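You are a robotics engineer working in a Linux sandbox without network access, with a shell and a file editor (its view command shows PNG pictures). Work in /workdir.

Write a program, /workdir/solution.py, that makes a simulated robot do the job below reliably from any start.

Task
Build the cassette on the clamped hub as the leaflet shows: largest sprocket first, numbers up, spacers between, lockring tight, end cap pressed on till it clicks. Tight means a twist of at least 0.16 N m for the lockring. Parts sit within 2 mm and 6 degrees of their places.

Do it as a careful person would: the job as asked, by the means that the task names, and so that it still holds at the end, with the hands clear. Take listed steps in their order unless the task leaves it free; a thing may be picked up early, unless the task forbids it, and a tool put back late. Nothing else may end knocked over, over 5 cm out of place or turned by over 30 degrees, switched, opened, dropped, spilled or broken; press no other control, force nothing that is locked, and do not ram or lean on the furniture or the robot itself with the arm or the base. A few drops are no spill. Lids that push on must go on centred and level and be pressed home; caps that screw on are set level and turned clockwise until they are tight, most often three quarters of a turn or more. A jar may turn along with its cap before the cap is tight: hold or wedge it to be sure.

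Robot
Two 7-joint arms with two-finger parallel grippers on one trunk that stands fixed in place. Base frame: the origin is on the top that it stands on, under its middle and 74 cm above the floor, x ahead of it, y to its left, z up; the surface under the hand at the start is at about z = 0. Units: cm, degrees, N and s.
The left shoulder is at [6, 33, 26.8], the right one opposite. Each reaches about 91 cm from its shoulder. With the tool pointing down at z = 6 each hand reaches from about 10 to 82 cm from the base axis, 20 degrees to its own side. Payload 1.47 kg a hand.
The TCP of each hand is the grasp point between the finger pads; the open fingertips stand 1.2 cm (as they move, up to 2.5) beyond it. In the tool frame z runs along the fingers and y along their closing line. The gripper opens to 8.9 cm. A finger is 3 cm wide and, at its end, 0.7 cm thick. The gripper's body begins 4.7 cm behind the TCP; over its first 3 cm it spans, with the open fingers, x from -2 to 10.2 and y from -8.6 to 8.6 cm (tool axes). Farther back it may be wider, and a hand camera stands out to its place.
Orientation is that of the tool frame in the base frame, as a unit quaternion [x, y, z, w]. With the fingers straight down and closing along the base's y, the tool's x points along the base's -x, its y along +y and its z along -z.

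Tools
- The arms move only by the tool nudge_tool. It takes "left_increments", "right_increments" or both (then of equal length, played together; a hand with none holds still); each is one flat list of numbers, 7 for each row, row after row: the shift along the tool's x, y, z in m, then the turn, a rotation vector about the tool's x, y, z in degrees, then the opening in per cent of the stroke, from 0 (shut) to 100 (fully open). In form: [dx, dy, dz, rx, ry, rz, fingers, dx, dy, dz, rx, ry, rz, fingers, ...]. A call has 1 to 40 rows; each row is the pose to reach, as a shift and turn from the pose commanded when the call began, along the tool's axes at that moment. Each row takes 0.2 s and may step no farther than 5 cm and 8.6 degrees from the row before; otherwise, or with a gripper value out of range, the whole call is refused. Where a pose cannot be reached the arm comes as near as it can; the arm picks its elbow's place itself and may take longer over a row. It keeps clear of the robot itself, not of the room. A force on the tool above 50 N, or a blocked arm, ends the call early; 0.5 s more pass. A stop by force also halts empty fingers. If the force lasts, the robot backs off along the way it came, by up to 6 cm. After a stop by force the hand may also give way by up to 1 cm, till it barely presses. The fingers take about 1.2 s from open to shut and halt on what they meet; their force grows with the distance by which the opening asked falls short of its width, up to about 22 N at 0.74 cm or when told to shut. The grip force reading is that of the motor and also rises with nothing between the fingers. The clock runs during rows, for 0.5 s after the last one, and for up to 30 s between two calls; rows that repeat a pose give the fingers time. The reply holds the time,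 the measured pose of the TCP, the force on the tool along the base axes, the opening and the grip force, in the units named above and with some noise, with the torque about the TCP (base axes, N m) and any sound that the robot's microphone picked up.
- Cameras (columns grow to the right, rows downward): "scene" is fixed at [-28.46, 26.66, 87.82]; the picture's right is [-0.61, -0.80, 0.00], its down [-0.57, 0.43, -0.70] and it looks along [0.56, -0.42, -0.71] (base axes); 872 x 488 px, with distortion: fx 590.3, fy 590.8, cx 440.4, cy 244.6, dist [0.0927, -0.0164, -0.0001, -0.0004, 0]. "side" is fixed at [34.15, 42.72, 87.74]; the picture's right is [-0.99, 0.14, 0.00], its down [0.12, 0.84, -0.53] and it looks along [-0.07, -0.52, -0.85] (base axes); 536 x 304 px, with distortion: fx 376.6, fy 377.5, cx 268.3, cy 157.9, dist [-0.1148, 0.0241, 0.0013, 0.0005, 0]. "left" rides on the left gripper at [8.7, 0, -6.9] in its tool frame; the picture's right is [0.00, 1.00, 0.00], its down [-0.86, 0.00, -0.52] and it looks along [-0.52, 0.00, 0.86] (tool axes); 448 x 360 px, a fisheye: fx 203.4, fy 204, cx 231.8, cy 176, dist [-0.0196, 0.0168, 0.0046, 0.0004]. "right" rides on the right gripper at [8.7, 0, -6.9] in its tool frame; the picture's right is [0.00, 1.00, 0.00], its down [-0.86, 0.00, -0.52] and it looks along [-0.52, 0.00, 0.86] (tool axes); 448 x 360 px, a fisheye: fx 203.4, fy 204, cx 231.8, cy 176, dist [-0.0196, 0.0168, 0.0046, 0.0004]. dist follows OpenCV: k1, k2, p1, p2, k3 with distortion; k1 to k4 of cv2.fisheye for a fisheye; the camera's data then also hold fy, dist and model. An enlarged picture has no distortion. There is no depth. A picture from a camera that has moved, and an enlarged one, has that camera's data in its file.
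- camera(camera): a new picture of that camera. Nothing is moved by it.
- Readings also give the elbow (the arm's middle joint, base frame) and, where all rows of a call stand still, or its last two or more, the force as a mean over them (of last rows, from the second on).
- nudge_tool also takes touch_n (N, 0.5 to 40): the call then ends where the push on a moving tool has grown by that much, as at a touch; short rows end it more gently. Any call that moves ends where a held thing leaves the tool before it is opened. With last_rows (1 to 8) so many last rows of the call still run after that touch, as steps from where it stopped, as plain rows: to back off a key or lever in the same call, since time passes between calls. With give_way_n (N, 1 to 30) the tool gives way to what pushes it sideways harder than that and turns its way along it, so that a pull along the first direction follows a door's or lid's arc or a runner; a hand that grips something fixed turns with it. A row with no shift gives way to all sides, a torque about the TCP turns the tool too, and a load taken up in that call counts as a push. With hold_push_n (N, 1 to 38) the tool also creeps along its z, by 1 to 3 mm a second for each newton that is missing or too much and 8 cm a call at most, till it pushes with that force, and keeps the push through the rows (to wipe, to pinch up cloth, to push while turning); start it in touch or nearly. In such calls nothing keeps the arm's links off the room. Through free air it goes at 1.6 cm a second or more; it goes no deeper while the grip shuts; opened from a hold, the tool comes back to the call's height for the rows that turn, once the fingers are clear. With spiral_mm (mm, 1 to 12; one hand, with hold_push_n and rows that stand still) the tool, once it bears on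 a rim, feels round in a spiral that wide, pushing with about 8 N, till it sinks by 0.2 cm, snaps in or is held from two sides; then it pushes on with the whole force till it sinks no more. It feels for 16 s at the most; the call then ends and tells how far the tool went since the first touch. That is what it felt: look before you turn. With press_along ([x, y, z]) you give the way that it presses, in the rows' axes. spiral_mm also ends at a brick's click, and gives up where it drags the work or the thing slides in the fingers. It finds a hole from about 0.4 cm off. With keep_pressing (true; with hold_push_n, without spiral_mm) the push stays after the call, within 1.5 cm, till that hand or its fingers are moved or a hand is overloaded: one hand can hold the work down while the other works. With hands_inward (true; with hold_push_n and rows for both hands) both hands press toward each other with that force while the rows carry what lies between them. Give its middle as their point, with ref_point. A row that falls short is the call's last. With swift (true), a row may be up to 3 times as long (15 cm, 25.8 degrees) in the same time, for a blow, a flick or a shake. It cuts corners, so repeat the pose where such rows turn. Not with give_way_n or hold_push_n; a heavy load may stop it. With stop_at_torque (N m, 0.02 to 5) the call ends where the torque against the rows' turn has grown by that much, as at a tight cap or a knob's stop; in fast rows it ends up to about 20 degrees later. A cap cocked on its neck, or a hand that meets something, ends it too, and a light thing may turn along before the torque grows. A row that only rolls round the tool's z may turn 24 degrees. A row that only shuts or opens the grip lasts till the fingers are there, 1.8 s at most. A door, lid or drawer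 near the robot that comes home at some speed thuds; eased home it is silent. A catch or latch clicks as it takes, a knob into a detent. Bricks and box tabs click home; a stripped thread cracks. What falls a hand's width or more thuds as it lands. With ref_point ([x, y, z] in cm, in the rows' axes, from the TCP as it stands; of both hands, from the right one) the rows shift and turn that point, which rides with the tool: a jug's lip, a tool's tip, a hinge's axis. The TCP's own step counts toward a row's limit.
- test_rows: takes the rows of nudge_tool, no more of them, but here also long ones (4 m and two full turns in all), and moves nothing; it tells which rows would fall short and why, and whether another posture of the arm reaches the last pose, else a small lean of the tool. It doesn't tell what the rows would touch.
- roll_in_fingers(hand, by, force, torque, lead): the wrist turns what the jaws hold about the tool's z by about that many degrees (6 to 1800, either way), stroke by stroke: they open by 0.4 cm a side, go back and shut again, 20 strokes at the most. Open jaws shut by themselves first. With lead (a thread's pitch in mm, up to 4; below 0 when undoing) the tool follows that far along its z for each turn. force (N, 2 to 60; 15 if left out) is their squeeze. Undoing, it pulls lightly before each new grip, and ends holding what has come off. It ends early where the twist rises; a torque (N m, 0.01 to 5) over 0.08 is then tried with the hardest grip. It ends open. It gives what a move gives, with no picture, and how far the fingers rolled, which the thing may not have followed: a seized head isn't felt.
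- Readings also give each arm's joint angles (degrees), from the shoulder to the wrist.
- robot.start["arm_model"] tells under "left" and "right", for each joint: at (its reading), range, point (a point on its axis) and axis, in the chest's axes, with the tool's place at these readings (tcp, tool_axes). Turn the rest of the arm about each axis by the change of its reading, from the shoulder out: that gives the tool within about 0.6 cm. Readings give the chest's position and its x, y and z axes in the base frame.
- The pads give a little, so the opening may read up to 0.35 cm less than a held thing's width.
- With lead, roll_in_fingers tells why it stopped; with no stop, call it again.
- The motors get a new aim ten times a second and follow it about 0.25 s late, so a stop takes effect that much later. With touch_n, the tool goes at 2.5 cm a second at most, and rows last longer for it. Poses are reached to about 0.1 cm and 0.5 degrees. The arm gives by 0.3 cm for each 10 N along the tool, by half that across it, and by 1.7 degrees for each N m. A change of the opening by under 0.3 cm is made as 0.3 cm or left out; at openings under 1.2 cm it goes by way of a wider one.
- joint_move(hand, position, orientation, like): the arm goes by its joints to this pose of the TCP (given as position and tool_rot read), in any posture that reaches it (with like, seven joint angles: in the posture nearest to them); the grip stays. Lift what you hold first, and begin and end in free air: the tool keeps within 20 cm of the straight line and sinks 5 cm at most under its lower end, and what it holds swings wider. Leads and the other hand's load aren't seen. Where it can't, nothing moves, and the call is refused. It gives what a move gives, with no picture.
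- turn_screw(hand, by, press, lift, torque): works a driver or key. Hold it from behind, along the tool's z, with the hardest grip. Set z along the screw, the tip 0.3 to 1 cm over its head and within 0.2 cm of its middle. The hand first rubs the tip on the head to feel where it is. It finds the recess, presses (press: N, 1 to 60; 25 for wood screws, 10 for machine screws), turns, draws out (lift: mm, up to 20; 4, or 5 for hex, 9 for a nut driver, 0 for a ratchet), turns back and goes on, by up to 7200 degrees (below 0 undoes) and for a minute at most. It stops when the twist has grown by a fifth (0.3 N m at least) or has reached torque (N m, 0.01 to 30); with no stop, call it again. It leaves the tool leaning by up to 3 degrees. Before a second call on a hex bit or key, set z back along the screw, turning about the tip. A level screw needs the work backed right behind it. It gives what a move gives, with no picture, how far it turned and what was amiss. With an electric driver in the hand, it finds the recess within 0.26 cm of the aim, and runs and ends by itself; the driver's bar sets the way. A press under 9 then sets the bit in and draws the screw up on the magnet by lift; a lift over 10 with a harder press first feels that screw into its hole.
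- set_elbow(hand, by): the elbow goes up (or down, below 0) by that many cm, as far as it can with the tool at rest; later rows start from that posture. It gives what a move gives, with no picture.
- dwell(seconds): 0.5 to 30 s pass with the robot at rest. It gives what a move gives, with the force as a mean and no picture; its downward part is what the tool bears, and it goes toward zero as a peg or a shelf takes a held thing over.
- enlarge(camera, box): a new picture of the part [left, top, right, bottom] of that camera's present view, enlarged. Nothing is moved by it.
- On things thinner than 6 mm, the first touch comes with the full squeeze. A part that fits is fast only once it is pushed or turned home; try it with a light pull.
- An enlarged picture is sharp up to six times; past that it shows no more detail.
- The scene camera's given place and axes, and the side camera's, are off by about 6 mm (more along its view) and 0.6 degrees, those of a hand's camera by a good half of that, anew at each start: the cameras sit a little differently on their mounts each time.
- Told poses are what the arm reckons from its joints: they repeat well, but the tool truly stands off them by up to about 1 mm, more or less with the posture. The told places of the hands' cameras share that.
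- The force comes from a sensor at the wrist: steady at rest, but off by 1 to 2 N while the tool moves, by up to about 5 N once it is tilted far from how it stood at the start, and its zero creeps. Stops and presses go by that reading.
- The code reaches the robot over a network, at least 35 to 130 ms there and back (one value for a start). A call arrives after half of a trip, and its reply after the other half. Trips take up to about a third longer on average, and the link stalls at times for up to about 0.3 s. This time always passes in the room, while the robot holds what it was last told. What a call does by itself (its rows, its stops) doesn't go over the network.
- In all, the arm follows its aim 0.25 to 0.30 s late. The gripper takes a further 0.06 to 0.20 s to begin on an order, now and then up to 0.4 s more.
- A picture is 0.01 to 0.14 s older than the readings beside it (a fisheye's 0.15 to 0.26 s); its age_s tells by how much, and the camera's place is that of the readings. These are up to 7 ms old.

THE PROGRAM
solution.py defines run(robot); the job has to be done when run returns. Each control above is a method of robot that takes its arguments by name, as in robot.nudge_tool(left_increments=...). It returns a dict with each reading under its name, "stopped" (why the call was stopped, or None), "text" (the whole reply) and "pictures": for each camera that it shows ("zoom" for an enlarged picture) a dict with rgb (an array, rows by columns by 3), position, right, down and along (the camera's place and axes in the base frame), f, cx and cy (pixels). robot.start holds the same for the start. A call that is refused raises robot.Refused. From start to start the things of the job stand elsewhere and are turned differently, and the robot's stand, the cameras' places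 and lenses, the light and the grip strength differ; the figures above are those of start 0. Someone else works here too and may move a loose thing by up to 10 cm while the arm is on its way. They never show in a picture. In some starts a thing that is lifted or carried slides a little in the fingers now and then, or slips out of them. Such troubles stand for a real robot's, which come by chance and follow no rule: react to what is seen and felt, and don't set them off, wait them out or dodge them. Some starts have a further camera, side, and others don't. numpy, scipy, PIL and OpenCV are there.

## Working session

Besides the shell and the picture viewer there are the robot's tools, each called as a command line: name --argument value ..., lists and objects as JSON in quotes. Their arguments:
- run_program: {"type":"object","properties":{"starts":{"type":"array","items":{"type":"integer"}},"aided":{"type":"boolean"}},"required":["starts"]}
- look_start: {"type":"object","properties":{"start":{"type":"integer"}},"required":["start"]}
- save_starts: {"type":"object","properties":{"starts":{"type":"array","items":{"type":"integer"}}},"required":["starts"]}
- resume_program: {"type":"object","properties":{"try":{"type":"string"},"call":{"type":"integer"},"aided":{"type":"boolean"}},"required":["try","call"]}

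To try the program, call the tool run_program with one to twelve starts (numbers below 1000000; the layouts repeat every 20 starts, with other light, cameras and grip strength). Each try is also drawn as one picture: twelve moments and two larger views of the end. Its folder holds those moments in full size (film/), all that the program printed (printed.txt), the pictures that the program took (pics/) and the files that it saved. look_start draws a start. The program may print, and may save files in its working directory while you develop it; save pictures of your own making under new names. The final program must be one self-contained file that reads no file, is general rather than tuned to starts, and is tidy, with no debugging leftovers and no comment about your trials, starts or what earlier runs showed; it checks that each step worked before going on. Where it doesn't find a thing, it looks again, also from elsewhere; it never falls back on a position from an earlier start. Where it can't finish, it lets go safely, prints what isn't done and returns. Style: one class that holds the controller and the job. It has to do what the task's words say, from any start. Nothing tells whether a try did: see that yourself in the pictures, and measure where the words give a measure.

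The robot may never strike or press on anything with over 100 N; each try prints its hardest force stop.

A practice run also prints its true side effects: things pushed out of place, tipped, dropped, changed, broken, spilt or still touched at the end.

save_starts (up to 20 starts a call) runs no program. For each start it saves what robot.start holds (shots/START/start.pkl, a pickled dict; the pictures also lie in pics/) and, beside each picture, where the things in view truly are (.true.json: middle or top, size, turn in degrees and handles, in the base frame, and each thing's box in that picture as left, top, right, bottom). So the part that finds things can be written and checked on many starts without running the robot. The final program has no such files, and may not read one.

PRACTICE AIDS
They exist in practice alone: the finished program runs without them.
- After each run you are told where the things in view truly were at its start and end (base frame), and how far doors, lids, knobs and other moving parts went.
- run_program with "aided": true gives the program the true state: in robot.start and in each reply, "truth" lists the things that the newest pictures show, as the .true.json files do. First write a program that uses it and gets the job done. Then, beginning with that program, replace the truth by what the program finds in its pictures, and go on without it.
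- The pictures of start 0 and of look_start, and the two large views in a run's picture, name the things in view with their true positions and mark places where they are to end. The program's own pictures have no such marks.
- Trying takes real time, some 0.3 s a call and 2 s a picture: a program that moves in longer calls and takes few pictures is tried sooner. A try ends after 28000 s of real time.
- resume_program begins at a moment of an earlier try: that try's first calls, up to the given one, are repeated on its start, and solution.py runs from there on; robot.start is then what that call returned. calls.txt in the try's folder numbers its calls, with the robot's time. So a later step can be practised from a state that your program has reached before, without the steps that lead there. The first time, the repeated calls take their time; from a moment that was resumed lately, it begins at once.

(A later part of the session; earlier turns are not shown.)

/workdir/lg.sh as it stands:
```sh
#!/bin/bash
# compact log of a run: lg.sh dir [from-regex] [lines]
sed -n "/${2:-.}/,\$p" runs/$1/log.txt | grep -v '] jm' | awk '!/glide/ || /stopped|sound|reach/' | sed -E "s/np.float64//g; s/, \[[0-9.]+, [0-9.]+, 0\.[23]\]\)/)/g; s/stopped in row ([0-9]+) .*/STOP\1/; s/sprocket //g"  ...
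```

run_program --starts '[200,201,202,203,204,205,206,207,208,209,210,211]'

```text
start 200: the program ran to its end; ended at 1258 s after 884 calls; force stops 0; side effects: none; picture: runs/036_start200/film.png
truly, at the start (base frame, cm): spoke guard middle [35.1, -34.0, 7.7], turned -90.0 degrees; shiny thirty-two-tooth sprocket middle [37.6, 15.8, 7.3], turned -90.0 degrees; sprocket spacer middle [12.4, 4.3, 2.7], turned -90.0 degrees; shiny twenty-eight-tooth sprocket middle [30.3, -34.0, 6.5], turned -90.0 degrees; sprocket spacer middle [11.9, -20.6, 2.7], turned -93.0 degrees; shiny twenty-five-tooth sprocket middle [27.9, 15.8, 5.9], turned -90.0 degrees; sprocket spacer middle [18.8, 4.2, 2.7], turned -90.0 degrees; shiny twenty-two-tooth sprocket middle [32.7, 15.8, 5.3], turned -90.0 degrees; sprocket spacer middle [18.3, -20.9, 2.7], turned -93.0 degrees; shiny twenty-tooth sprocket middle [20.6, -34.0, 4.9], turned -90.0 degrees; sprocket spacer middle [25.2, 4.2, 2.7], turned -90.0 degrees; shiny eighteen-tooth sprocket middle [23.1, 15.7, 4.5], turned -90.0 degrees; sprocket spacer middle [24.7, -21.2, 2.7], turned -93.0 degrees; shiny sixteen-tooth sprocket middle [25.4, -34.0, 4.1], turned -90.0 degrees; sprocket spacer middle [31.6, 4.2, 2.7], turned -90.0 degrees; shiny fourteen-tooth sprocket middle [18.2, 15.7, 3.7], turned -90.0 degrees
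truly, at the end (base frame, cm): spoke guard middle [25.8, -9.0, 10.4], turned -29.0 degrees; shiny thirty-two-tooth sprocket middle [25.8, -9.0, 10.9], turned -10.0 degrees; sprocket spacer middle [25.8, -9.0, 11.5], turned -108.0 degrees; shiny twenty-eight-tooth sprocket middle [25.8, -9.0, 11.3], turned -50.0 degrees; sprocket spacer middle [25.8, -9.0, 14.1], turned -112.0 degrees; shiny twenty-five-tooth sprocket middle [25.8, -9.0, 11.8], turned -170.0 degrees; sprocket spacer middle [25.8, -9.0, 11.1], turned -90.0 degrees; shiny twenty-two-tooth sprocket middle [25.8, -9.0, 12.2], turned -10.0 degrees; sprocket spacer middle [25.8, -9.0, 13.6], turned -11.0 degrees; shiny twenty-tooth sprocket middle [25.8, -9.0, 12.6], turned -10.0 degrees; sprocket spacer middle [25.8, -9.0, 12.4], turned -111.0 degrees; shiny eighteen-tooth sprocket middle [25.8, -9.0, 13.0], turned -130.0 degrees; sprocket spacer middle [25.8, -9.0, 13.2], turned -74.0 degrees; shiny sixteen-tooth sprocket middle [25.8, -9.0, 13.4], turned -50.0 degrees; sprocket spacer middle [25.8, -9.0, 12.0], turned -111.0 degrees; shiny fourteen-tooth sprocket middle [25.8, -9.0, 13.9], turned -130.0 degrees
18-tooth sprocket: the plate does not show in the fingers
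12-tooth sprocket: neither arm can get to its work
12-tooth sprocket: neither arm can get to its work
12-tooth sprocket: neither arm can get to its work
12-tooth sprocket: neither arm can get to its work
12-tooth sprocket: neither arm can get to its work
12-tooth sprocket: neither arm can get to its work
Not done: 12-tooth sprocket, lockring, end cap

start 201: the program ran to its end; ended at 303 s after 261 calls; force stops 0; side effects: none; picture: runs/036_start201/film.png
truly, at the start (base frame, cm): spoke guard middle [40.5, -13.3, 7.7], turned -86.0 degrees; shiny thirty-two-tooth sprocket middle [40.0, 34.8, 7.3], turned -88.0 degrees; sprocket spacer middle [20.8, 23.5, 2.7], turned -92.0 degrees; shiny twenty-eight-tooth sprocket middle [35.7, -13.6, 6.5], turned -86.0 degrees; sprocket spacer middle [22.4, -1.2, 2.7], turned -83.0 degrees; shiny twenty-five-tooth sprocket middle [30.4, 34.4, 5.9], turned -88.0 degrees; sprocket spacer middle [27.2, 23.4, 2.7], turned -92.0 degrees; shiny twenty-two-tooth sprocket middle [35.1, 34.6, 5.3], turned -88.0 degrees; sprocket spacer middle [28.8, -0.4, 2.7], turned -83.0 degrees; shiny twenty-tooth sprocket middle [26.1, -14.2, 4.9], turned -86.0 degrees; sprocket spacer middle [33.6, 23.2, 2.7], turned -92.0 degrees; shiny eighteen-tooth sprocket middle [25.5, 34.2, 4.5], turned -88.0 degrees; sprocket spacer middle [35.1, 0.4, 2.7], turned -83.0 degrees; shiny sixteen-tooth sprocket middle [30.8, -13.9, 4.1], turned -86.0 degrees; sprocket spacer middle [40.0, 23.0, 2.7], turned -92.0 degrees; shiny fourteen-tooth sprocket middle [20.7, 33.9, 3.7], turned -88.0 degrees
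truly, at the end (base frame, cm): spoke guard middle [30.8, 11.0, 10.4], turned -149.0 degrees; shiny thirty-two-tooth sprocket middle [38.7, 25.3, 2.6], turned 69.0 degrees; sprocket spacer middle [45.7, 56.6, 0.1], turned -65.0 degrees; shiny twenty-eight-tooth sprocket middle [35.7, -13.6, 6.5], turned -86.0 degrees; sprocket spacer middle [22.4, -1.2, 2.7], turned -83.0 degrees; shiny twenty-five-tooth sprocket middle [30.2, 37.9, 7.0], turned -88.0 degrees; sprocket spacer middle [27.2, 23.2, 2.7], turned -92.0 degrees; shiny twenty-two-tooth sprocket middle [35.0, 38.2, 6.4], turned -88.0 degrees; sprocket spacer middle [28.8, -0.4, 2.7], turned -83.0 degrees; shiny twenty-tooth sprocket middle [26.1, -14.2, 4.9], turned -86.0 degrees; sprocket spacer middle [33.6, 22.9, 3.0], turned -90.0 degrees; shiny eighteen-tooth sprocket middle [25.5, 38.0, 5.6], turned -88.0 degrees; sprocket spacer middle [35.1, 0.4, 2.7], turned -83.0 degrees; shiny sixteen-tooth sprocket middle [30.8, -13.9, 4.1], turned -86.0 degrees; sprocket spacer middle [44.4, -8.5, 0.1], turned 64.0 degrees; shiny fourteen-tooth sprocket middle [9.2, 79.3, 0.1], turned 71.0 degrees
32-tooth sprocket: the plate does not show in the fingers
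32-tooth sprocket: the plate is not in its slot
32-tooth sprocket: the plate is not in its slot
32-tooth sprocket: the plate is not in its slot
32-tooth sprocket: the plate is not in its slot
32-tooth sprocket: the plate is not in its slot
Not done: 32-tooth sprocket, spacer 1, 28-tooth sprocket, spacer 2, 25-tooth sprocket, spacer 3, 22-tooth sprocket, spacer 4, 20-tooth sprocket, spacer 5, 18-tooth sprocket, spacer 6, 16-tooth sprocket, spacer 7, 14-tooth sprocket, spacer 8, 12-tooth sprocket, lockring, end cap

start 202: the program ran to its end; ended at 387 s after 317 calls; force stops 0; side effects: none; picture: runs/036_start202/film.png
truly, at the start (base frame, cm): spoke guard middle [35.1, -24.0, 7.7], turned -90.0 degrees; shiny thirty-two-tooth sprocket middle [39.9, 24.8, 7.3], turned -88.0 degrees; sprocket spacer middle [17.5, 13.3, 2.7], turned -89.0 degrees; shiny twenty-eight-tooth sprocket middle [30.3, -24.0, 6.5], turned -90.0 degrees; sprocket spacer middle [15.4, -12.5, 2.7], turned -87.0 degrees; shiny twenty-five-tooth sprocket middle [30.2, 24.4, 5.9], turned -88.0 degrees; sprocket spacer middle [23.8, 13.4, 2.7], turned -89.0 degrees; shiny twenty-two-tooth sprocket middle [35.0, 24.6, 5.3], turned -88.0 degrees; sprocket spacer middle [21.8, -12.2, 2.7], turned -87.0 degrees; shiny twenty-tooth sprocket middle [20.6, -24.0, 4.9], turned -90.0 degrees; sprocket spacer middle [30.2, 13.6, 2.7], turned -89.0 degrees; shiny eighteen-tooth sprocket middle [25.4, 24.2, 4.5], turned -88.0 degrees; sprocket spacer middle [28.2, -11.9, 2.7], turned -87.0 degrees; shiny sixteen-tooth sprocket middle [25.4, -24.0, 4.1], turned -90.0 degrees; sprocket spacer middle [36.6, 13.7, 2.7], turned -89.0 degrees; shiny fourteen-tooth sprocket middle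 [20.5, 24.0, 3.7], turned -88.0 degrees
truly, at the end (base frame, cm): spoke guard middle [25.8, 1.0, 10.4], turned -164.0 degrees; shiny thirty-two-tooth sprocket middle [16.9, -3.3, 8.7], turned -56.0 degrees; sprocket spacer middle [17.5, 13.3, 2.7], turned -89.0 degrees; shiny twenty-eight-tooth sprocket middle [32.8, -28.5, 6.5], turned -108.0 degrees; sprocket spacer middle [14.7, -11.8, 2.5], turned -105.0 degrees; shiny twenty-five-tooth sprocket middle [9.3, -9.1, 7.4], turned -56.0 degrees; sprocket spacer middle [23.8, 13.4, 2.7], turned -89.0 degrees; shiny twenty-two-tooth sprocket middle [13.4, -6.5, 6.8], turned -56.0 degrees; sprocket spacer middle [21.8, -12.2, 2.7], turned -87.0 degrees; shiny twenty-tooth sprocket middle [23.7, -25.4, 4.9], turned -108.0 degrees; sprocket spacer middle [30.2, 13.6, 2.7], turned -89.0 degrees; shiny eighteen-tooth sprocket middle [5.6, -12.2, 6.1], turned -55.0 degrees; sprocket spacer middle [28.2, -11.9, 2.7], turned -87.0 degrees; shiny sixteen-tooth sprocket middle [28.2, -27.0, 4.1], turned -108.0 degrees; sprocket spacer middle [36.6, 13.7, 2.7], turned -89.0 degrees; shiny fourteen-tooth sprocket middle [-0.5, -20.7, 0.1], turned -56.0 degrees
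spoke guard: the plate is not in its slot
spoke guard: the plate is not in its slot
32-tooth sprocket: the plate does not show in the fingers
32-tooth sprocket: the plate is not in its slot
32-tooth sprocket: the plate is not in its slot
32-tooth sprocket: the plate is not to be seen
32-tooth sprocket: the plate is not to be seen
32-tooth sprocket: the plate is not in its slot
Not done: 32-tooth sprocket, spacer 1, 28-tooth sprocket, spacer 2, 25-tooth sprocket, spacer 3, 22-tooth sprocket, spacer 4, 20-tooth sprocket, spacer 5, 18-tooth sprocket, spacer 6, 16-tooth sprocket, spacer 7, 14-tooth sprocket, spacer 8, 12-tooth sprocket, lockring, end cap

start 203: the program ran to its end; ended at 1057 s after 792 calls; force stops 1, the hardest at 60 N; side effects: none; picture: runs/036_start203/film.png
truly, at the start (base frame, cm): spoke guard middle [37.7, -28.3, 7.7], turned -87.0 degrees; shiny thirty-two-tooth sprocket middle [35.1, 21.0, 7.3], turned -90.0 degrees; sprocket spacer middle [16.4, 9.1, 2.7], turned -92.0 degrees; shiny twenty-eight-tooth sprocket middle [32.8, -28.5, 6.5], turned -87.0 degrees; sprocket spacer middle [13.6, -16.4, 2.7], turned -86.0 degrees; shiny twenty-five-tooth sprocket middle [25.5, 21.0, 5.9], turned -90.0 degrees; sprocket spacer middle [22.8, 8.9, 2.7], turned -92.0 degrees; shiny twenty-two-tooth sprocket middle [30.2, 21.0, 5.3], turned -90.0 degrees; sprocket spacer middle [20.0, -16.0, 2.7], turned -86.0 degrees; shiny twenty-tooth sprocket middle [23.2, -29.0, 4.9], turned -87.0 degrees; sprocket spacer middle [29.2, 8.7, 2.7], turned -92.0 degrees; shiny eighteen-tooth sprocket middle [20.6, 21.0, 4.5], turned -90.0 degrees; sprocket spacer middle [26.4, -15.6, 2.7], turned -86.0 degrees; shiny sixteen-tooth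 sprocket middle [28.0, -28.7, 4.1], turned -87.0 degrees; sprocket spacer middle [35.6, 8.6, 2.7], turned -92.0 degrees; shiny fourteen-tooth sprocket middle [15.8, 21.0, 3.7], turned -90.0 degrees
truly, at the end (base frame, cm): spoke guard middle [25.8, -4.0, 10.4], turned -27.0 degrees; shiny thirty-two-tooth sprocket middle [25.8, -4.0, 10.9], turned -10.0 degrees; sprocket spacer middle [25.8, -4.0, 11.5], turned -108.0 degrees; shiny twenty-eight-tooth sprocket middle [25.8, -4.0, 11.3], turned -51.0 degrees; sprocket spacer middle [13.7, -16.5, 2.7], turned -86.0 degrees; shiny twenty-five-tooth sprocket middle [25.8, -4.0, 11.8], turned -10.0 degrees; sprocket spacer middle [25.8, -4.0, 13.2], turned -110.0 degrees; shiny twenty-two-tooth sprocket middle [25.8, -4.0, 12.2], turned -10.0 degrees; sprocket spacer middle [25.8, -4.0, 12.4], turned -50.0 degrees; shiny twenty-tooth sprocket middle [25.8, -4.0, 12.6], turned -10.0 degrees; sprocket spacer middle [25.8, -4.0, 12.8], turned -110.0 degrees; shiny eighteen-tooth sprocket middle [25.8, -4.0, 13.0], turned -130.0 degrees; sprocket spacer middle [25.8, -4.0, 13.7], turned -68.0 degrees; shiny sixteen-tooth sprocket middle [25.8, -4.0, 13.4], turned -50.0 degrees; sprocket spacer middle [25.8, -4.0, 11.1], turned -111.0 degrees; shiny fourteen-tooth sprocket middle [15.9, 21.1, 3.7], turned -90.0 degrees
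14-tooth sprocket: the plate is not in its slot
14-tooth sprocket: the plate is not in its slot
14-tooth sprocket: the plate is not in its slot
14-tooth sprocket: the plate is not in its slot
14-tooth sprocket: the plate is not in its slot
14-tooth sprocket: the plate is not in its slot
Not done: 14-tooth sprocket, spacer 8, 12-tooth sprocket, lockring, end cap

start 204: the program ran to its end; ended at 245 s after 217 calls; force stops 0; side effects: none; picture: runs/036_start204/film.png
truly, at the start (base frame, cm): spoke guard middle [47.5, -8.3, 7.7], turned -91.0 degrees; shiny thirty-two-tooth sprocket middle [45.1, 41.0, 7.3], turned -90.0 degrees; sprocket spacer middle [25.8, 27.0, 2.7], turned -84.0 degrees; shiny twenty-eight-tooth sprocket middle [42.6, -8.2, 6.5], turned -91.0 degrees; sprocket spacer middle [23.6, 5.1, 2.7], turned -86.0 degrees; shiny twenty-five-tooth sprocket middle [35.5, 41.0, 5.9], turned -90.0 degrees; sprocket spacer middle [32.2, 27.7, 2.7], turned -84.0 degrees; shiny twenty-two-tooth sprocket middle [40.2, 41.0, 5.3], turned -90.0 degrees; sprocket spacer middle [30.0, 5.6, 2.7], turned -86.0 degrees; shiny twenty-tooth sprocket middle [33.0, -8.1, 4.9], turned -91.0 degrees; sprocket spacer middle [38.5, 28.4, 2.7], turned -84.0 degrees; shiny eighteen-tooth sprocket middle [30.6, 41.0, 4.5], turned -90.0 degrees; sprocket spacer middle [36.4, 6.0, 2.7], turned -86.0 degrees; shiny sixteen-tooth sprocket middle [37.7, -8.1, 4.1], turned -91.0 degrees; sprocket spacer middle [44.9, 29.0, 2.7], turned -84.0 degrees; shiny fourteen-tooth sprocket middle [25.8, 41.0, 3.7], turned -90.0 degrees
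truly, at the end (base frame, cm): spoke guard middle [56.7, -8.5, 0.1], turned -91.0 degrees; shiny thirty-two-tooth sprocket middle [45.1, 41.0, 7.3], turned -90.0 degrees; sprocket spacer middle [25.8, 27.0, 2.7], turned -84.0 degrees; shiny twenty-eight-tooth sprocket middle [42.6, -8.2, 6.5], turned -91.0 degrees; sprocket spacer middle [23.6, 5.1, 2.7], turned -86.0 degrees; shiny twenty-five-tooth sprocket middle [35.5, 41.0, 5.9], turned -90.0 degrees; sprocket spacer middle [32.2, 27.7, 2.7], turned -84.0 degrees; shiny twenty-two-tooth sprocket middle [40.2, 41.0, 5.3], turned -90.0 degrees; sprocket spacer middle [30.0, 5.6, 2.7], turned -86.0 degrees; shiny twenty-tooth sprocket middle [32.8, -8.1, 4.9], turned -91.0 degrees; sprocket spacer middle [38.5, 28.4, 2.7], turned -84.0 degrees; shiny eighteen-tooth sprocket middle [30.6, 41.0, 4.5], turned -90.0 degrees; sprocket spacer middle [36.4, 6.0, 2.7], turned -86.0 degrees; shiny sixteen-tooth sprocket middle [37.6, -8.3, 4.1], turned -91.0 degrees; sprocket spacer middle [44.9, 29.0, 2.7], turned -84.0 degrees; shiny fourteen-tooth sprocket middle [25.8, 41.0, 3.7], turned -90.0 degrees
spoke guard: the right hand has lost its part
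spoke guard: the plate is not in its slot
spoke guard: the plate is not in its slot
spoke guard: the plate is not in its slot
spoke guard: the plate is not in its slot
spoke guard: the plate is not in its slot
Not done: spoke guard, 32-tooth sprocket, spacer 1, 28-tooth sprocket, spacer 2, 25-tooth sprocket, spacer 3, 22-tooth sprocket, spacer 4, 20-tooth sprocket, spacer 5, 18-tooth sprocket, spacer 6, 16-tooth sprocket, spacer 7, 14-tooth sprocket, spacer 8, 12-tooth sprocket, lockring, end cap

start 205: the program ran to its end; ended at 1914 s after 1131 calls; force stops 0; side effects: none; picture: runs/036_start205/film.png
truly, at the start (base frame, cm): spoke guard middle [38.1, -33.2, 7.7], turned -95.0 degrees; shiny thirty-two-tooth sprocket middle [42.3, 14.5, 7.3], turned -90.0 degrees; sprocket spacer middle [20.7, 3.8, 2.7], turned -90.0 degrees; shiny twenty-eight-tooth sprocket middle [33.3, -32.8, 6.5], turned -95.0 degrees; sprocket spacer middle [19.5, -20.6, 2.7], turned -90.0 degrees; shiny twenty-five-tooth sprocket middle [32.7, 14.5, 5.9], turned -90.0 degrees; sprocket spacer middle [27.1, 3.8, 2.7], turned -90.0 degrees; shiny twenty-two-tooth sprocket middle [37.5, 14.5, 5.3], turned -90.0 degrees; sprocket spacer middle [25.9, -20.6, 2.7], turned -90.0 degrees; shiny twenty-tooth sprocket middle [23.7, -32.0, 4.9], turned -95.0 degrees; sprocket spacer middle [33.5, 3.8, 2.7], turned -90.0 degrees; shiny eighteen-tooth sprocket middle [27.8, 14.5, 4.5], turned -90.0 degrees; sprocket spacer middle [32.3, -20.7, 2.7], turned -90.0 degrees; shiny sixteen-tooth sprocket middle [28.4, -32.4, 4.1], turned -95.0 degrees; sprocket spacer middle [39.9, 3.8, 2.7], turned -90.0 degrees; shiny fourteen-tooth sprocket middle [23.0, 14.5, 3.7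], turned -90.0 degrees
truly, at the end (base frame, cm): spoke guard middle [30.8, -9.0, 10.4], turned -159.0 degrees; shiny thirty-two-tooth sprocket middle [30.8, -9.0, 10.9], turned -130.0 degrees; sprocket spacer middle [30.8, -9.0, 11.1], turned -90.0 degrees; shiny twenty-eight-tooth sprocket middle [30.8, -9.0, 11.3], turned -170.0 degrees; sprocket spacer middle [30.8, -9.0, 13.2], turned -49.0 degrees; shiny twenty-five-tooth sprocket middle [30.8, -9.0, 11.8], turned -170.0 degrees; sprocket spacer middle [30.8, -9.0, 12.4], turned -111.0 degrees; shiny twenty-two-tooth sprocket middle [30.8, -9.0, 12.2], turned -170.0 degrees; sprocket spacer middle [30.8, -9.0, 13.6], turned -72.0 degrees; shiny twenty-tooth sprocket middle [30.8, -9.0, 12.6], turned -10.0 degrees; sprocket spacer middle [30.8, -9.0, 12.8], turned -110.0 degrees; shiny eighteen-tooth sprocket middle [30.8, -9.0, 13.0], turned -10.0 degrees; sprocket spacer middle [30.8, -9.0, 14.1], turned -71.0 degrees; shiny sixteen-tooth sprocket middle [30.8, -9.0, 13.4], turned -50.0 degrees; sprocket spacer middle [30.8, -9.0, 12.0], turned -130.0 degrees; shiny fourteen-tooth sprocket middle [30.8, -9.0, 13.9], turned -130.0 degrees
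22-tooth sprocket: the plate does not go onto the splines
16-tooth sprocket: the plate does not go home
16-tooth sprocket: the plate does not go home
end cap: the left hand has lost its part
The cassette is built.

start 206: the program ran to its end; ended at 1173 s after 830 calls; force stops 0; side effects: none; picture: runs/036_start206/film.png
truly, at the start (base frame, cm): spoke guard middle [42.9, -8.4, 7.7], turned -90.0 degrees; shiny thirty-two-tooth sprocket middle [44.2, 39.5, 7.3], turned -93.0 degrees; sprocket spacer middle [24.9, 27.9, 2.7], turned -95.0 degrees; shiny twenty-eight-tooth sprocket middle [38.0, -8.4, 6.5], turned -90.0 degrees; sprocket spacer middle [23.1, 6.3, 2.7], turned -92.0 degrees; shiny twenty-five-tooth sprocket middle [34.5, 40.1, 5.9], turned -93.0 degrees; sprocket spacer middle [31.2, 27.3, 2.7], turned -95.0 degrees; shiny twenty-two-tooth sprocket middle [39.3, 39.8, 5.3], turned -93.0 degrees; sprocket spacer middle [29.5, 6.1, 2.7], turned -92.0 degrees; shiny twenty-tooth sprocket middle [28.4, -8.4, 4.9], turned -90.0 degrees; sprocket spacer middle [37.6, 26.7, 2.7], turned -95.0 degrees; shiny eighteen-tooth sprocket middle [29.7, 40.4, 4.5], turned -93.0 degrees; sprocket spacer middle [35.9, 5.9, 2.7], turned -92.0 degrees; shiny sixteen-tooth sprocket middle [33.1, -8.4, 4.1], turned -90.0 degrees; sprocket spacer middle [44.0, 26.1, 2.7], turned -95.0 degrees; shiny fourteen-tooth sprocket middle [24.9, 40.7, 3.7], turned -93.0 degrees
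truly, at the end (base frame, cm): spoke guard middle [35.8, 16.0, 10.4], turned -163.0 degrees; shiny thirty-two-tooth sprocket middle [35.8, 16.0, 10.9], turned -131.0 degrees; sprocket spacer middle [35.8, 16.0, 11.5], turned -115.0 degrees; shiny twenty-eight-tooth sprocket middle [35.8, 16.0, 11.3], turned -10.0 degrees; sprocket spacer middle [35.8, 16.0, 11.1], turned -71.0 degrees; shiny twenty-five-tooth sprocket middle [35.8, 16.0, 11.8], turned -10.0 degrees; sprocket spacer middle [35.8, 16.0, 13.2], turned -114.0 degrees; shiny twenty-two-tooth sprocket middle [35.8, 16.0, 12.2], turned -10.0 degrees; sprocket spacer middle [35.8, 16.0, 12.8], turned -71.0 degrees; shiny twenty-tooth sprocket middle [35.8, 16.0, 12.6], turned -170.0 degrees; sprocket spacer middle [35.8, 16.0, 13.6], turned -117.0 degrees; shiny eighteen-tooth sprocket middle [35.8, 16.0, 13.0], turned -10.0 degrees; sprocket spacer middle [35.8, 16.0, 14.1], turned -89.0 degrees; shiny sixteen-tooth sprocket middle [35.8, 16.0, 13.4], turned -10.0 degrees; sprocket spacer middle [35.8, 16.0, 12.0], turned -92.0 degrees; shiny fourteen-tooth sprocket middle [35.8, 16.0, 13.9], turned 30.0 degrees
The cassette is built.

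start 207: the program ran to its end; ended at 1365 s after 884 calls; force stops 0; side effects: none; picture: runs/036_start207/film.png
truly, at the start (base frame, cm): spoke guard middle [41.8, -8.0, 7.7], turned -93.0 degrees; shiny thirty-two-tooth sprocket middle [42.8, 39.6, 7.3], turned -91.0 degrees; sprocket spacer middle [25.7, 28.8, 2.7], turned -90.0 degrees; shiny twenty-eight-tooth sprocket middle [37.0, -7.7, 6.5], turned -93.0 degrees; sprocket spacer middle [23.2, 5.9, 2.7], turned -90.0 degrees; shiny twenty-five-tooth sprocket middle [33.1, 39.9, 5.9], turned -91.0 degrees; sprocket spacer middle [32.1, 28.8, 2.7], turned -90.0 degrees; shiny twenty-two-tooth sprocket middle [37.9, 39.8, 5.3], turned -91.0 degrees; sprocket spacer middle [29.6, 6.0, 2.7], turned -90.0 degrees; shiny twenty-tooth sprocket middle [27.3, -7.3, 4.9], turned -93.0 degrees; sprocket spacer middle [38.5, 28.8, 2.7], turned -90.0 degrees; shiny eighteen-tooth sprocket middle [28.3, 40.0, 4.5], turned -91.0 degrees; sprocket spacer middle [36.0, 6.0, 2.7], turned -90.0 degrees; shiny sixteen-tooth sprocket middle [32.1, -7.5, 4.1], turned -93.0 degrees; sprocket spacer middle [44.9, 28.8, 2.7], turned -90.0 degrees; shiny fourteen-tooth sprocket middle [23.5, 40.1, 3.7], turned -91.0 degrees
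truly, at the end (base frame, cm): spoke guard middle [35.8, 16.0, 10.4], turned -161.0 degrees; shiny thirty-two-tooth sprocket middle [35.8, 16.0, 10.9], turned -129.0 degrees; sprocket spacer middle [35.8, 16.0, 11.5], turned -109.0 degrees; shiny twenty-eight-tooth sprocket middle [35.8, 16.0, 11.3], turned -10.0 degrees; sprocket spacer middle [35.8, 16.0, 11.1], turned -70.0 degrees; shiny twenty-five-tooth sprocket middle [35.8, 16.0, 11.8], turned -10.0 degrees; sprocket spacer middle [35.8, 16.0, 12.8], turned -110.0 degrees; shiny twenty-two-tooth sprocket middle [35.8, 16.0, 12.2], turned -10.0 degrees; sprocket spacer middle [35.8, 16.0, 13.6], turned -110.0 degrees; shiny twenty-tooth sprocket middle [35.8, 16.0, 12.6], turned -170.0 degrees; sprocket spacer middle [35.8, 16.0, 12.4], turned -90.0 degrees; shiny eighteen-tooth sprocket middle [35.8, 16.0, 13.0], turned -50.0 degrees; sprocket spacer middle [35.8, 16.0, 14.1], turned -89.0 degrees; shiny sixteen-tooth sprocket middle [35.8, 16.0, 13.4], turned -10.0 degrees; sprocket spacer middle [35.8, 16.0, 12.0], turned -110.0 degrees; shiny fourteen-tooth sprocket middle [35.8, 16.0, 13.9], turned -130.0 degrees
14-tooth sprocket: the plate does not show in the fingers
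12-tooth sprocket: the plate does not show in the fingers
The cassette is built.

start 208: the program ran to its end; ended at 896 s after 654 calls; force stops 0; side effects: none; picture: runs/036_start208/film.png
truly, at the start (base frame, cm): spoke guard middle [35.4, -23.1, 7.7], turned -89.0 degrees; shiny thirty-two-tooth sprocket middle [35.2, 25.9, 7.3], turned -86.0 degrees; sprocket spacer middle [16.0, 13.8, 2.7], turned -94.0 degrees; shiny twenty-eight-tooth sprocket middle [30.5, -23.2, 6.5], turned -89.0 degrees; sprocket spacer middle [17.1, -8.8, 2.7], turned -94.0 degrees; shiny twenty-five-tooth sprocket middle [25.6, 25.2, 5.9], turned -86.0 degrees; sprocket spacer middle [22.4, 13.3, 2.7], turned -94.0 degrees; shiny twenty-two-tooth sprocket middle [30.3, 25.6, 5.3], turned -86.0 degrees; sprocket spacer middle [23.5, -9.3, 2.7], turned -94.0 degrees; shiny twenty-tooth sprocket middle [20.9, -23.4, 4.9], turned -89.0 degrees; sprocket spacer middle [28.8, 12.9, 2.7], turned -94.0 degrees; shiny eighteen-tooth sprocket middle [20.7, 24.8, 4.5], turned -86.0 degrees; sprocket spacer middle [29.9, -9.8, 2.7], turned -94.0 degrees; shiny sixteen-tooth sprocket middle [25.6, -23.3, 4.1], turned -89.0 degrees; sprocket spacer middle [35.2, 12.5, 2.7], turned -94.0 degrees; shiny fourteen-tooth sprocket middle [15.9, 24.4, 3.7], turned -86.0 degrees
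truly, at the end (base frame, cm): spoke guard middle [25.8, 1.0, 10.4], turned -13.0 degrees; shiny thirty-two-tooth sprocket middle [25.8, 1.0, 10.9], turned -10.0 degrees; sprocket spacer middle [25.8, 1.0, 11.1], turned -96.0 degrees; shiny twenty-eight-tooth sprocket middle [25.8, 1.0, 11.3], turned -10.0 degrees; sprocket spacer middle [17.7, -9.1, 2.5], turned -109.0 degrees; shiny twenty-five-tooth sprocket middle [25.8, 1.0, 11.8], turned -130.0 degrees; sprocket spacer middle [22.4, 13.3, 2.7], turned -94.0 degrees; shiny twenty-two-tooth sprocket middle [25.8, 1.0, 12.2], turned -10.0 degrees; sprocket spacer middle [23.6, -9.2, 2.7], turned -95.0 degrees; shiny twenty-tooth sprocket middle [9.4, -4.4, 0.1], turned 61.0 degrees; sprocket spacer middle [26.2, 1.2, 14.0], turned -106.0 degrees; shiny eighteen-tooth sprocket middle [20.6, 24.8, 4.5], turned -86.0 degrees; sprocket spacer middle [29.9, -9.7, 2.7], turned -94.0 degrees; shiny sixteen-tooth sprocket middle [11.9, -18.5, 4.6], turned -77.0 degrees; sprocket spacer middle [25.8, 1.0, 11.5], turned -116.0 degrees; shiny fourteen-tooth sprocket middle [15.8, 24.6, 3.7], turned -86.0 degrees
spacer 4: the spacer is not where it was seen
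spacer 4: the spacer does not go home
20-tooth sprocket: the plate is not in its slot
20-tooth sprocket: the plate is not in its slot
20-tooth sprocket: the plate is not in its slot
20-tooth sprocket: the plate is not in its slot
20-tooth sprocket: the plate is not in its slot
20-tooth sprocket: the plate is not in its slot
Not done: 20-tooth sprocket, spacer 5, 18-tooth sprocket, spacer 6, 16-tooth sprocket, spacer 7, 14-tooth sprocket, spacer 8, 12-tooth sprocket, lockring, end cap

start 209: the program ran to its end; ended at 1225 s after 838 calls; force stops 0; side effects: none; picture: runs/036_start209/film.png
truly, at the start (base frame, cm): spoke guard middle [41.2, -13.6, 7.7], turned -91.0 degrees; shiny thirty-two-tooth sprocket middle [43.1, 35.3, 7.3], turned -92.0 degrees; sprocket spacer middle [15.2, 25.5, 2.7], turned -91.0 degrees; shiny twenty-eight-tooth sprocket middle [36.3, -13.5, 6.5], turned -91.0 degrees; sprocket spacer middle [20.1, -1.4, 2.7], turned -92.0 degrees; shiny twenty-five-tooth sprocket middle [33.5, 35.6, 5.9], turned -92.0 degrees; sprocket spacer middle [21.6, 25.3, 2.7], turned -91.0 degrees; shiny twenty-two-tooth sprocket middle [38.3, 35.4, 5.3], turned -92.0 degrees; sprocket spacer middle [26.5, -1.6, 2.7], turned -92.0 degrees; shiny twenty-tooth sprocket middle [26.7, -13.2, 4.9], turned -91.0 degrees; sprocket spacer middle [28.0, 25.2, 2.7], turned -91.0 degrees; shiny eighteen-tooth sprocket middle [28.6, 35.7, 4.5], turned -92.0 degrees; sprocket spacer middle [32.9, -1.9, 2.7], turned -92.0 degrees; shiny sixteen-tooth sprocket middle [31.4, -13.3, 4.1], turned -91.0 degrees; sprocket spacer middle [34.4, 25.0, 2.7], turned -91.0 degrees; shiny fourteen-tooth sprocket middle [23.8, 35.9, 3.7], turned -92.0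 degrees
truly, at the end (base frame, cm): spoke guard middle [30.8, 11.0, 10.4], turned -2.0 degrees; shiny thirty-two-tooth sprocket middle [30.8, 11.0, 10.9], turned -10.0 degrees; sprocket spacer middle [30.8, 11.0, 13.8], turned -53.0 degrees; shiny twenty-eight-tooth sprocket middle [30.8, 11.0, 11.3], turned -170.0 degrees; sprocket spacer middle [30.8, 11.0, 11.1], turned -52.0 degrees; shiny twenty-five-tooth sprocket middle [30.8, 11.0, 11.8], turned -10.0 degrees; sprocket spacer middle [30.8, 11.0, 13.4], turned -109.0 degrees; shiny twenty-two-tooth sprocket middle [30.8, 11.0, 12.2], turned -10.0 degrees; sprocket spacer middle [30.8, 11.0, 12.8], turned -50.0 degrees; shiny twenty-tooth sprocket middle [30.8, 11.0, 12.6], turned -10.0 degrees; sprocket spacer middle [30.8, 11.0, 12.0], turned -113.0 degrees; shiny eighteen-tooth sprocket middle [30.8, 11.0, 13.0], turned -130.0 degrees; sprocket spacer middle [44.5, 6.1, 0.1], turned 56.0 degrees; shiny sixteen-tooth sprocket middle [30.8, 11.0, 13.2], turned -10.0 degrees; sprocket spacer middle [30.8, 11.0, 12.4], turned -113.0 degrees; shiny fourteen-tooth sprocket middle [30.8, 11.0, 13.6], turned -130.0 degrees
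12-tooth sprocket: the plate does not show in the fingers
The cassette is built.

start 210: the program ran to its end; ended at 1514 s after 1066 calls; force stops 0; side effects: none; picture: runs/036_start210/film.png
truly, at the start (base frame, cm): spoke guard middle [47.2, -20.3, 7.7], turned -90.0 degrees; shiny thirty-two-tooth sprocket middle [39.8, 29.9, 7.3], turned -88.0 degrees; sprocket spacer middle [15.3, 17.6, 2.7], turned -87.0 degrees; shiny twenty-eight-tooth sprocket middle [42.4, -20.2, 6.5], turned -90.0 degrees; sprocket spacer middle [22.6, -7.2, 2.7], turned -82.0 degrees; shiny twenty-five-tooth sprocket middle [30.1, 29.6, 5.9], turned -88.0 degrees; sprocket spacer middle [21.7, 18.0, 2.7], turned -87.0 degrees; shiny twenty-two-tooth sprocket middle [34.9, 29.7, 5.3], turned -88.0 degrees; sprocket spacer middle [29.0, -6.4, 2.7], turned -82.0 degrees; shiny twenty-tooth sprocket middle [32.7, -20.2, 4.9], turned -90.0 degrees; sprocket spacer middle [28.0, 18.3, 2.7], turned -87.0 degrees; shiny eighteen-tooth sprocket middle [25.2, 29.4, 4.5], turned -88.0 degrees; sprocket spacer middle [35.3, -5.5, 2.7], turned -82.0 degrees; shiny sixteen-tooth sprocket middle [37.5, -20.2, 4.1], turned -90.0 degrees; sprocket spacer middle [34.4, 18.6, 2.7], turned -87.0 degrees; shiny fourteen-tooth sprocket middle [20.4, 29.3, 3.7], turned -88.0 degrees
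truly, at the end (base frame, cm): spoke guard middle [35.8, 6.0, 10.4], turned 180.0 degrees; shiny thirty-two-tooth sprocket middle [35.8, 6.0, 10.9], turned -170.0 degrees; sprocket spacer middle [15.4, 17.5, 2.7], turned -87.0 degrees; shiny twenty-eight-tooth sprocket middle [35.8, 6.0, 11.3], turned -170.0 degrees; sprocket spacer middle [35.8, 6.0, 11.1], turned -42.0 degrees; shiny twenty-five-tooth sprocket middle [35.8, 6.0, 11.8], turned -170.0 degrees; sprocket spacer middle [35.8, 6.0, 11.5], turned -107.0 degrees; shiny twenty-two-tooth sprocket middle [35.8, 6.0, 12.2], turned -10.0 degrees; sprocket spacer middle [35.8, 6.0, 12.4], turned -39.0 degrees; shiny twenty-tooth sprocket middle [35.8, 6.0, 12.6], turned -10.0 degrees; sprocket spacer middle [35.8, 6.0, 12.0], turned -108.0 degrees; shiny eighteen-tooth sprocket middle [36.1, 5.7, 14.3], turned -130.0 degrees; sprocket spacer middle [35.3, -5.5, 2.7], turned -82.0 degrees; shiny sixteen-tooth sprocket middle [37.6, -20.0, 4.1], turned -90.0 degrees; sprocket spacer middle [35.8, 6.0, 12.8], turned -100.0 degrees; shiny fourteen-tooth sprocket middle [20.4, 29.4, 3.7], turned -88.0 degrees
spacer 5: the left arm cannot get to its work
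18-tooth sprocket: the plate does not go home
18-tooth sprocket: the plate does not go home
18-tooth sprocket: the plate does not go home
18-tooth sprocket: the plate does not go home
18-tooth sprocket: the plate does not go home
18-tooth sprocket: the plate does not go home
Not done: 18-tooth sprocket, spacer 6, 16-tooth sprocket, spacer 7, 14-tooth sprocket, spacer 8, 12-tooth sprocket, lockring, end cap

start 211: the program ran to its end; ended at 1265 s after 840 calls; force stops 0; side effects: none; picture: runs/036_start211/film.png
truly, at the start (base frame, cm): spoke guard middle [49.8, -19.9, 7.7], turned -93.0 degrees; shiny thirty-two-tooth sprocket middle [45.1, 30.0, 7.3], turned -87.0 degrees; sprocket spacer middle [26.6, 17.6, 2.7], turned -92.0 degrees; shiny twenty-eight-tooth sprocket middle [45.0, -19.7, 6.5], turned -93.0 degrees; sprocket spacer middle [26.8, -5.6, 2.7], turned -88.0 degrees; shiny twenty-five-tooth sprocket middle [35.5, 29.5, 5.9], turned -87.0 degrees; sprocket spacer middle [33.0, 17.5, 2.7], turned -92.0 degrees; shiny twenty-two-tooth sprocket middle [40.3, 29.7, 5.3], turned -87.0 degrees; sprocket spacer middle [33.2, -5.4, 2.7], turned -88.0 degrees; shiny twenty-tooth sprocket middle [35.3, -19.1, 4.9], turned -93.0 degrees; sprocket spacer middle [39.4, 17.3, 2.7], turned -92.0 degrees; shiny eighteen-tooth sprocket middle [30.7, 29.2, 4.5], turned -87.0 degrees; sprocket spacer middle [39.6, -5.2, 2.7], turned -88.0 degrees; shiny sixteen-tooth sprocket middle [40.1, -19.4, 4.1], turned -93.0 degrees; sprocket spacer middle [45.8, 17.1, 2.7], turned -92.0 degrees; shiny fourteen-tooth sprocket middle [25.8, 28.9, 3.7], turned -87.0 degrees
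truly, at the end (base frame, cm): spoke guard middle [35.8, 6.0, 10.4], turned 180.0 degrees; shiny thirty-two-tooth sprocket middle [35.8, 6.0, 10.9], turned -10.0 degrees; sprocket spacer middle [35.8, 6.0, 11.1], turned -90.0 degrees; shiny twenty-eight-tooth sprocket middle [35.8, 6.0, 11.3], turned -170.0 degrees; sprocket spacer middle [35.8, 6.0, 11.5], turned -51.0 degrees; shiny twenty-five-tooth sprocket middle [35.8, 6.0, 11.8], turned -10.0 degrees; sprocket spacer middle [35.8, 6.0, 14.1], turned -92.0 degrees; shiny twenty-two-tooth sprocket middle [35.8, 6.0, 12.2], turned -10.0 degrees; sprocket spacer middle [35.8, 6.0, 13.2], turned -50.0 degrees; shiny twenty-tooth sprocket middle [35.8, 6.0, 12.6], turned -170.0 degrees; sprocket spacer middle [35.8, 6.0, 13.6], turned -110.0 degrees; shiny eighteen-tooth sprocket middle [35.8, 6.0, 13.0], turned -130.0 degrees; sprocket spacer middle [35.8, 6.0, 12.8], turned -69.0 degrees; shiny sixteen-tooth sprocket middle [35.8, 6.0, 13.4], turned -50.0 degrees; sprocket spacer middle [35.8, 6.0, 12.4], turned -109.0 degrees; shiny fourteen-tooth sprocket middle [35.8, 6.0, 13.9], turned -130.0 degrees
14-tooth sprocket: the plate does not show in the fingers
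14-tooth sprocket: the plate does not show in the fingers
The cassette is built.
```

```bash
cd /workdir; cp -r src src_036; for s in 200 201 202 203 204 205 206 207 208 209 210 211; do echo "== $s $(stat -c %y runs/036_start$s/film.png | cut -c12-19) $(stat -c %y runs/036_start$s/left20.pkl | cut -c12-19)"; grep -h "LOST" runs/036_start$s/log.txt | cut -c1-200; done; ./lg.sh 036_start201 "STEP 32" 30 200
```

```text
== 200 00:00:00 10:42:51
== 201 00:00:00 10:41:32
== 202 00:00:00 10:43:02
[227] LOST left [29.69, 6.43, 23.89] 0.0 stopped (left hand): the held thing left the tool; the commanded pose is now the measured one heard: thud
== 203 00:00:00 10:41:48
== 204 00:00:00 10:40:32
[73] LOST right [48.04, -8.36, 22.12] 0.0 stopped in row 7 (right hand): the held thing left the tool; the commanded pose is now the measured one 
== 205 00:00:00 10:40:46
[1853] LOST left [21.86, -10.22, 3.52] 0.0 None 
== 206 00:00:00 10:41:34
== 207 00:00:00 10:42:35
== 208 00:00:00 10:40:45
== 209 00:00:00 10:40:26
== 210 00:00:00 10:42:42
== 211 00:00:00 10:41:34
[100] STEP 32-tooth sprocket
[100] send {'left': 125, 'right': 171}
[106] hold 1 left (0, 1)
[106] standing 1 [40.07, 34.74, 7.25] [-0.01, -0.21, -0.04] [0.01, 0.02, 0.26] [-0.26, -0.02, 0.01] 0.77
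[124] in hand 1 slide [-0.94, -0.22, 0.74] [4.52, 7.42, -1.31] 0.14
[124] in hand 1 slide [-1.9, 0.13, 1.47] [3.07, -18.1, 2.7] 0.12
[124] TROUBLE 32-tooth the plate does not show in the fingers
[131] lifted clear
[135] glide left [40.31, 34.75, 13.18] err [0.21, 0.05, 3.16] w 0.17 F [-0.2, -0.3, -1.3] STOP11
[142] STEP 32-tooth sprocket
[142] send {'left': 121, 'right': 166}
[146] hold 1 left (0, 1)
[146] standing 1 [42.61, 35.42, 7.57] [2.54, 0.68, 0.32] [0.19, -0.97, 2.25] [-3.44, 42.52, 19.14] 0.15
[146] TROUBLE 32-tooth the plate is not in its slot
[148] STEP 32-tooth sprocket
[148] send {'left': 0, 'right': 0}
[153] send {'left': 0, 'right': 0}
[156] send {'left': 0, 'right': 0}
[159] send {'left': 0, 'right': 0}
[162] rack [36.63, 37.71, 2.0] -19.35 0.11
[162] send {'left': 0, 'right': 0}
[166] rack [33.47, 34.14, 2.0] -35.8 0.12
[166] send {'left': 0, 'right': 0}
[173] rack [30.51, -13.86, 2.0] 3.56 0.5
[173] send {'left': 0, 'right': 0}
[176] rack [31.1, -13.84, 2.0] 3.82 0.53
[176] racked [6, 1, 3, 4, 9, 5, 7, 2, 8] [0.9800000190734863, 0.9900000095367432, 0.9900000095367432, 1.0299999713897705, 1.5199999809265137, 1.2699999809265137, 1.4199999570846558, 1.4500000476837158
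[176] send {'left': 153, 'right': 103}
[188] hold 1 right (-10, -1)
[188] standing 1 [31.48, 36.5, 7.37] [2.02, -0.54, 0.07] [0.14, 0.02, 2.0] [-27.78, -44.57, 80.38] 0.16
```

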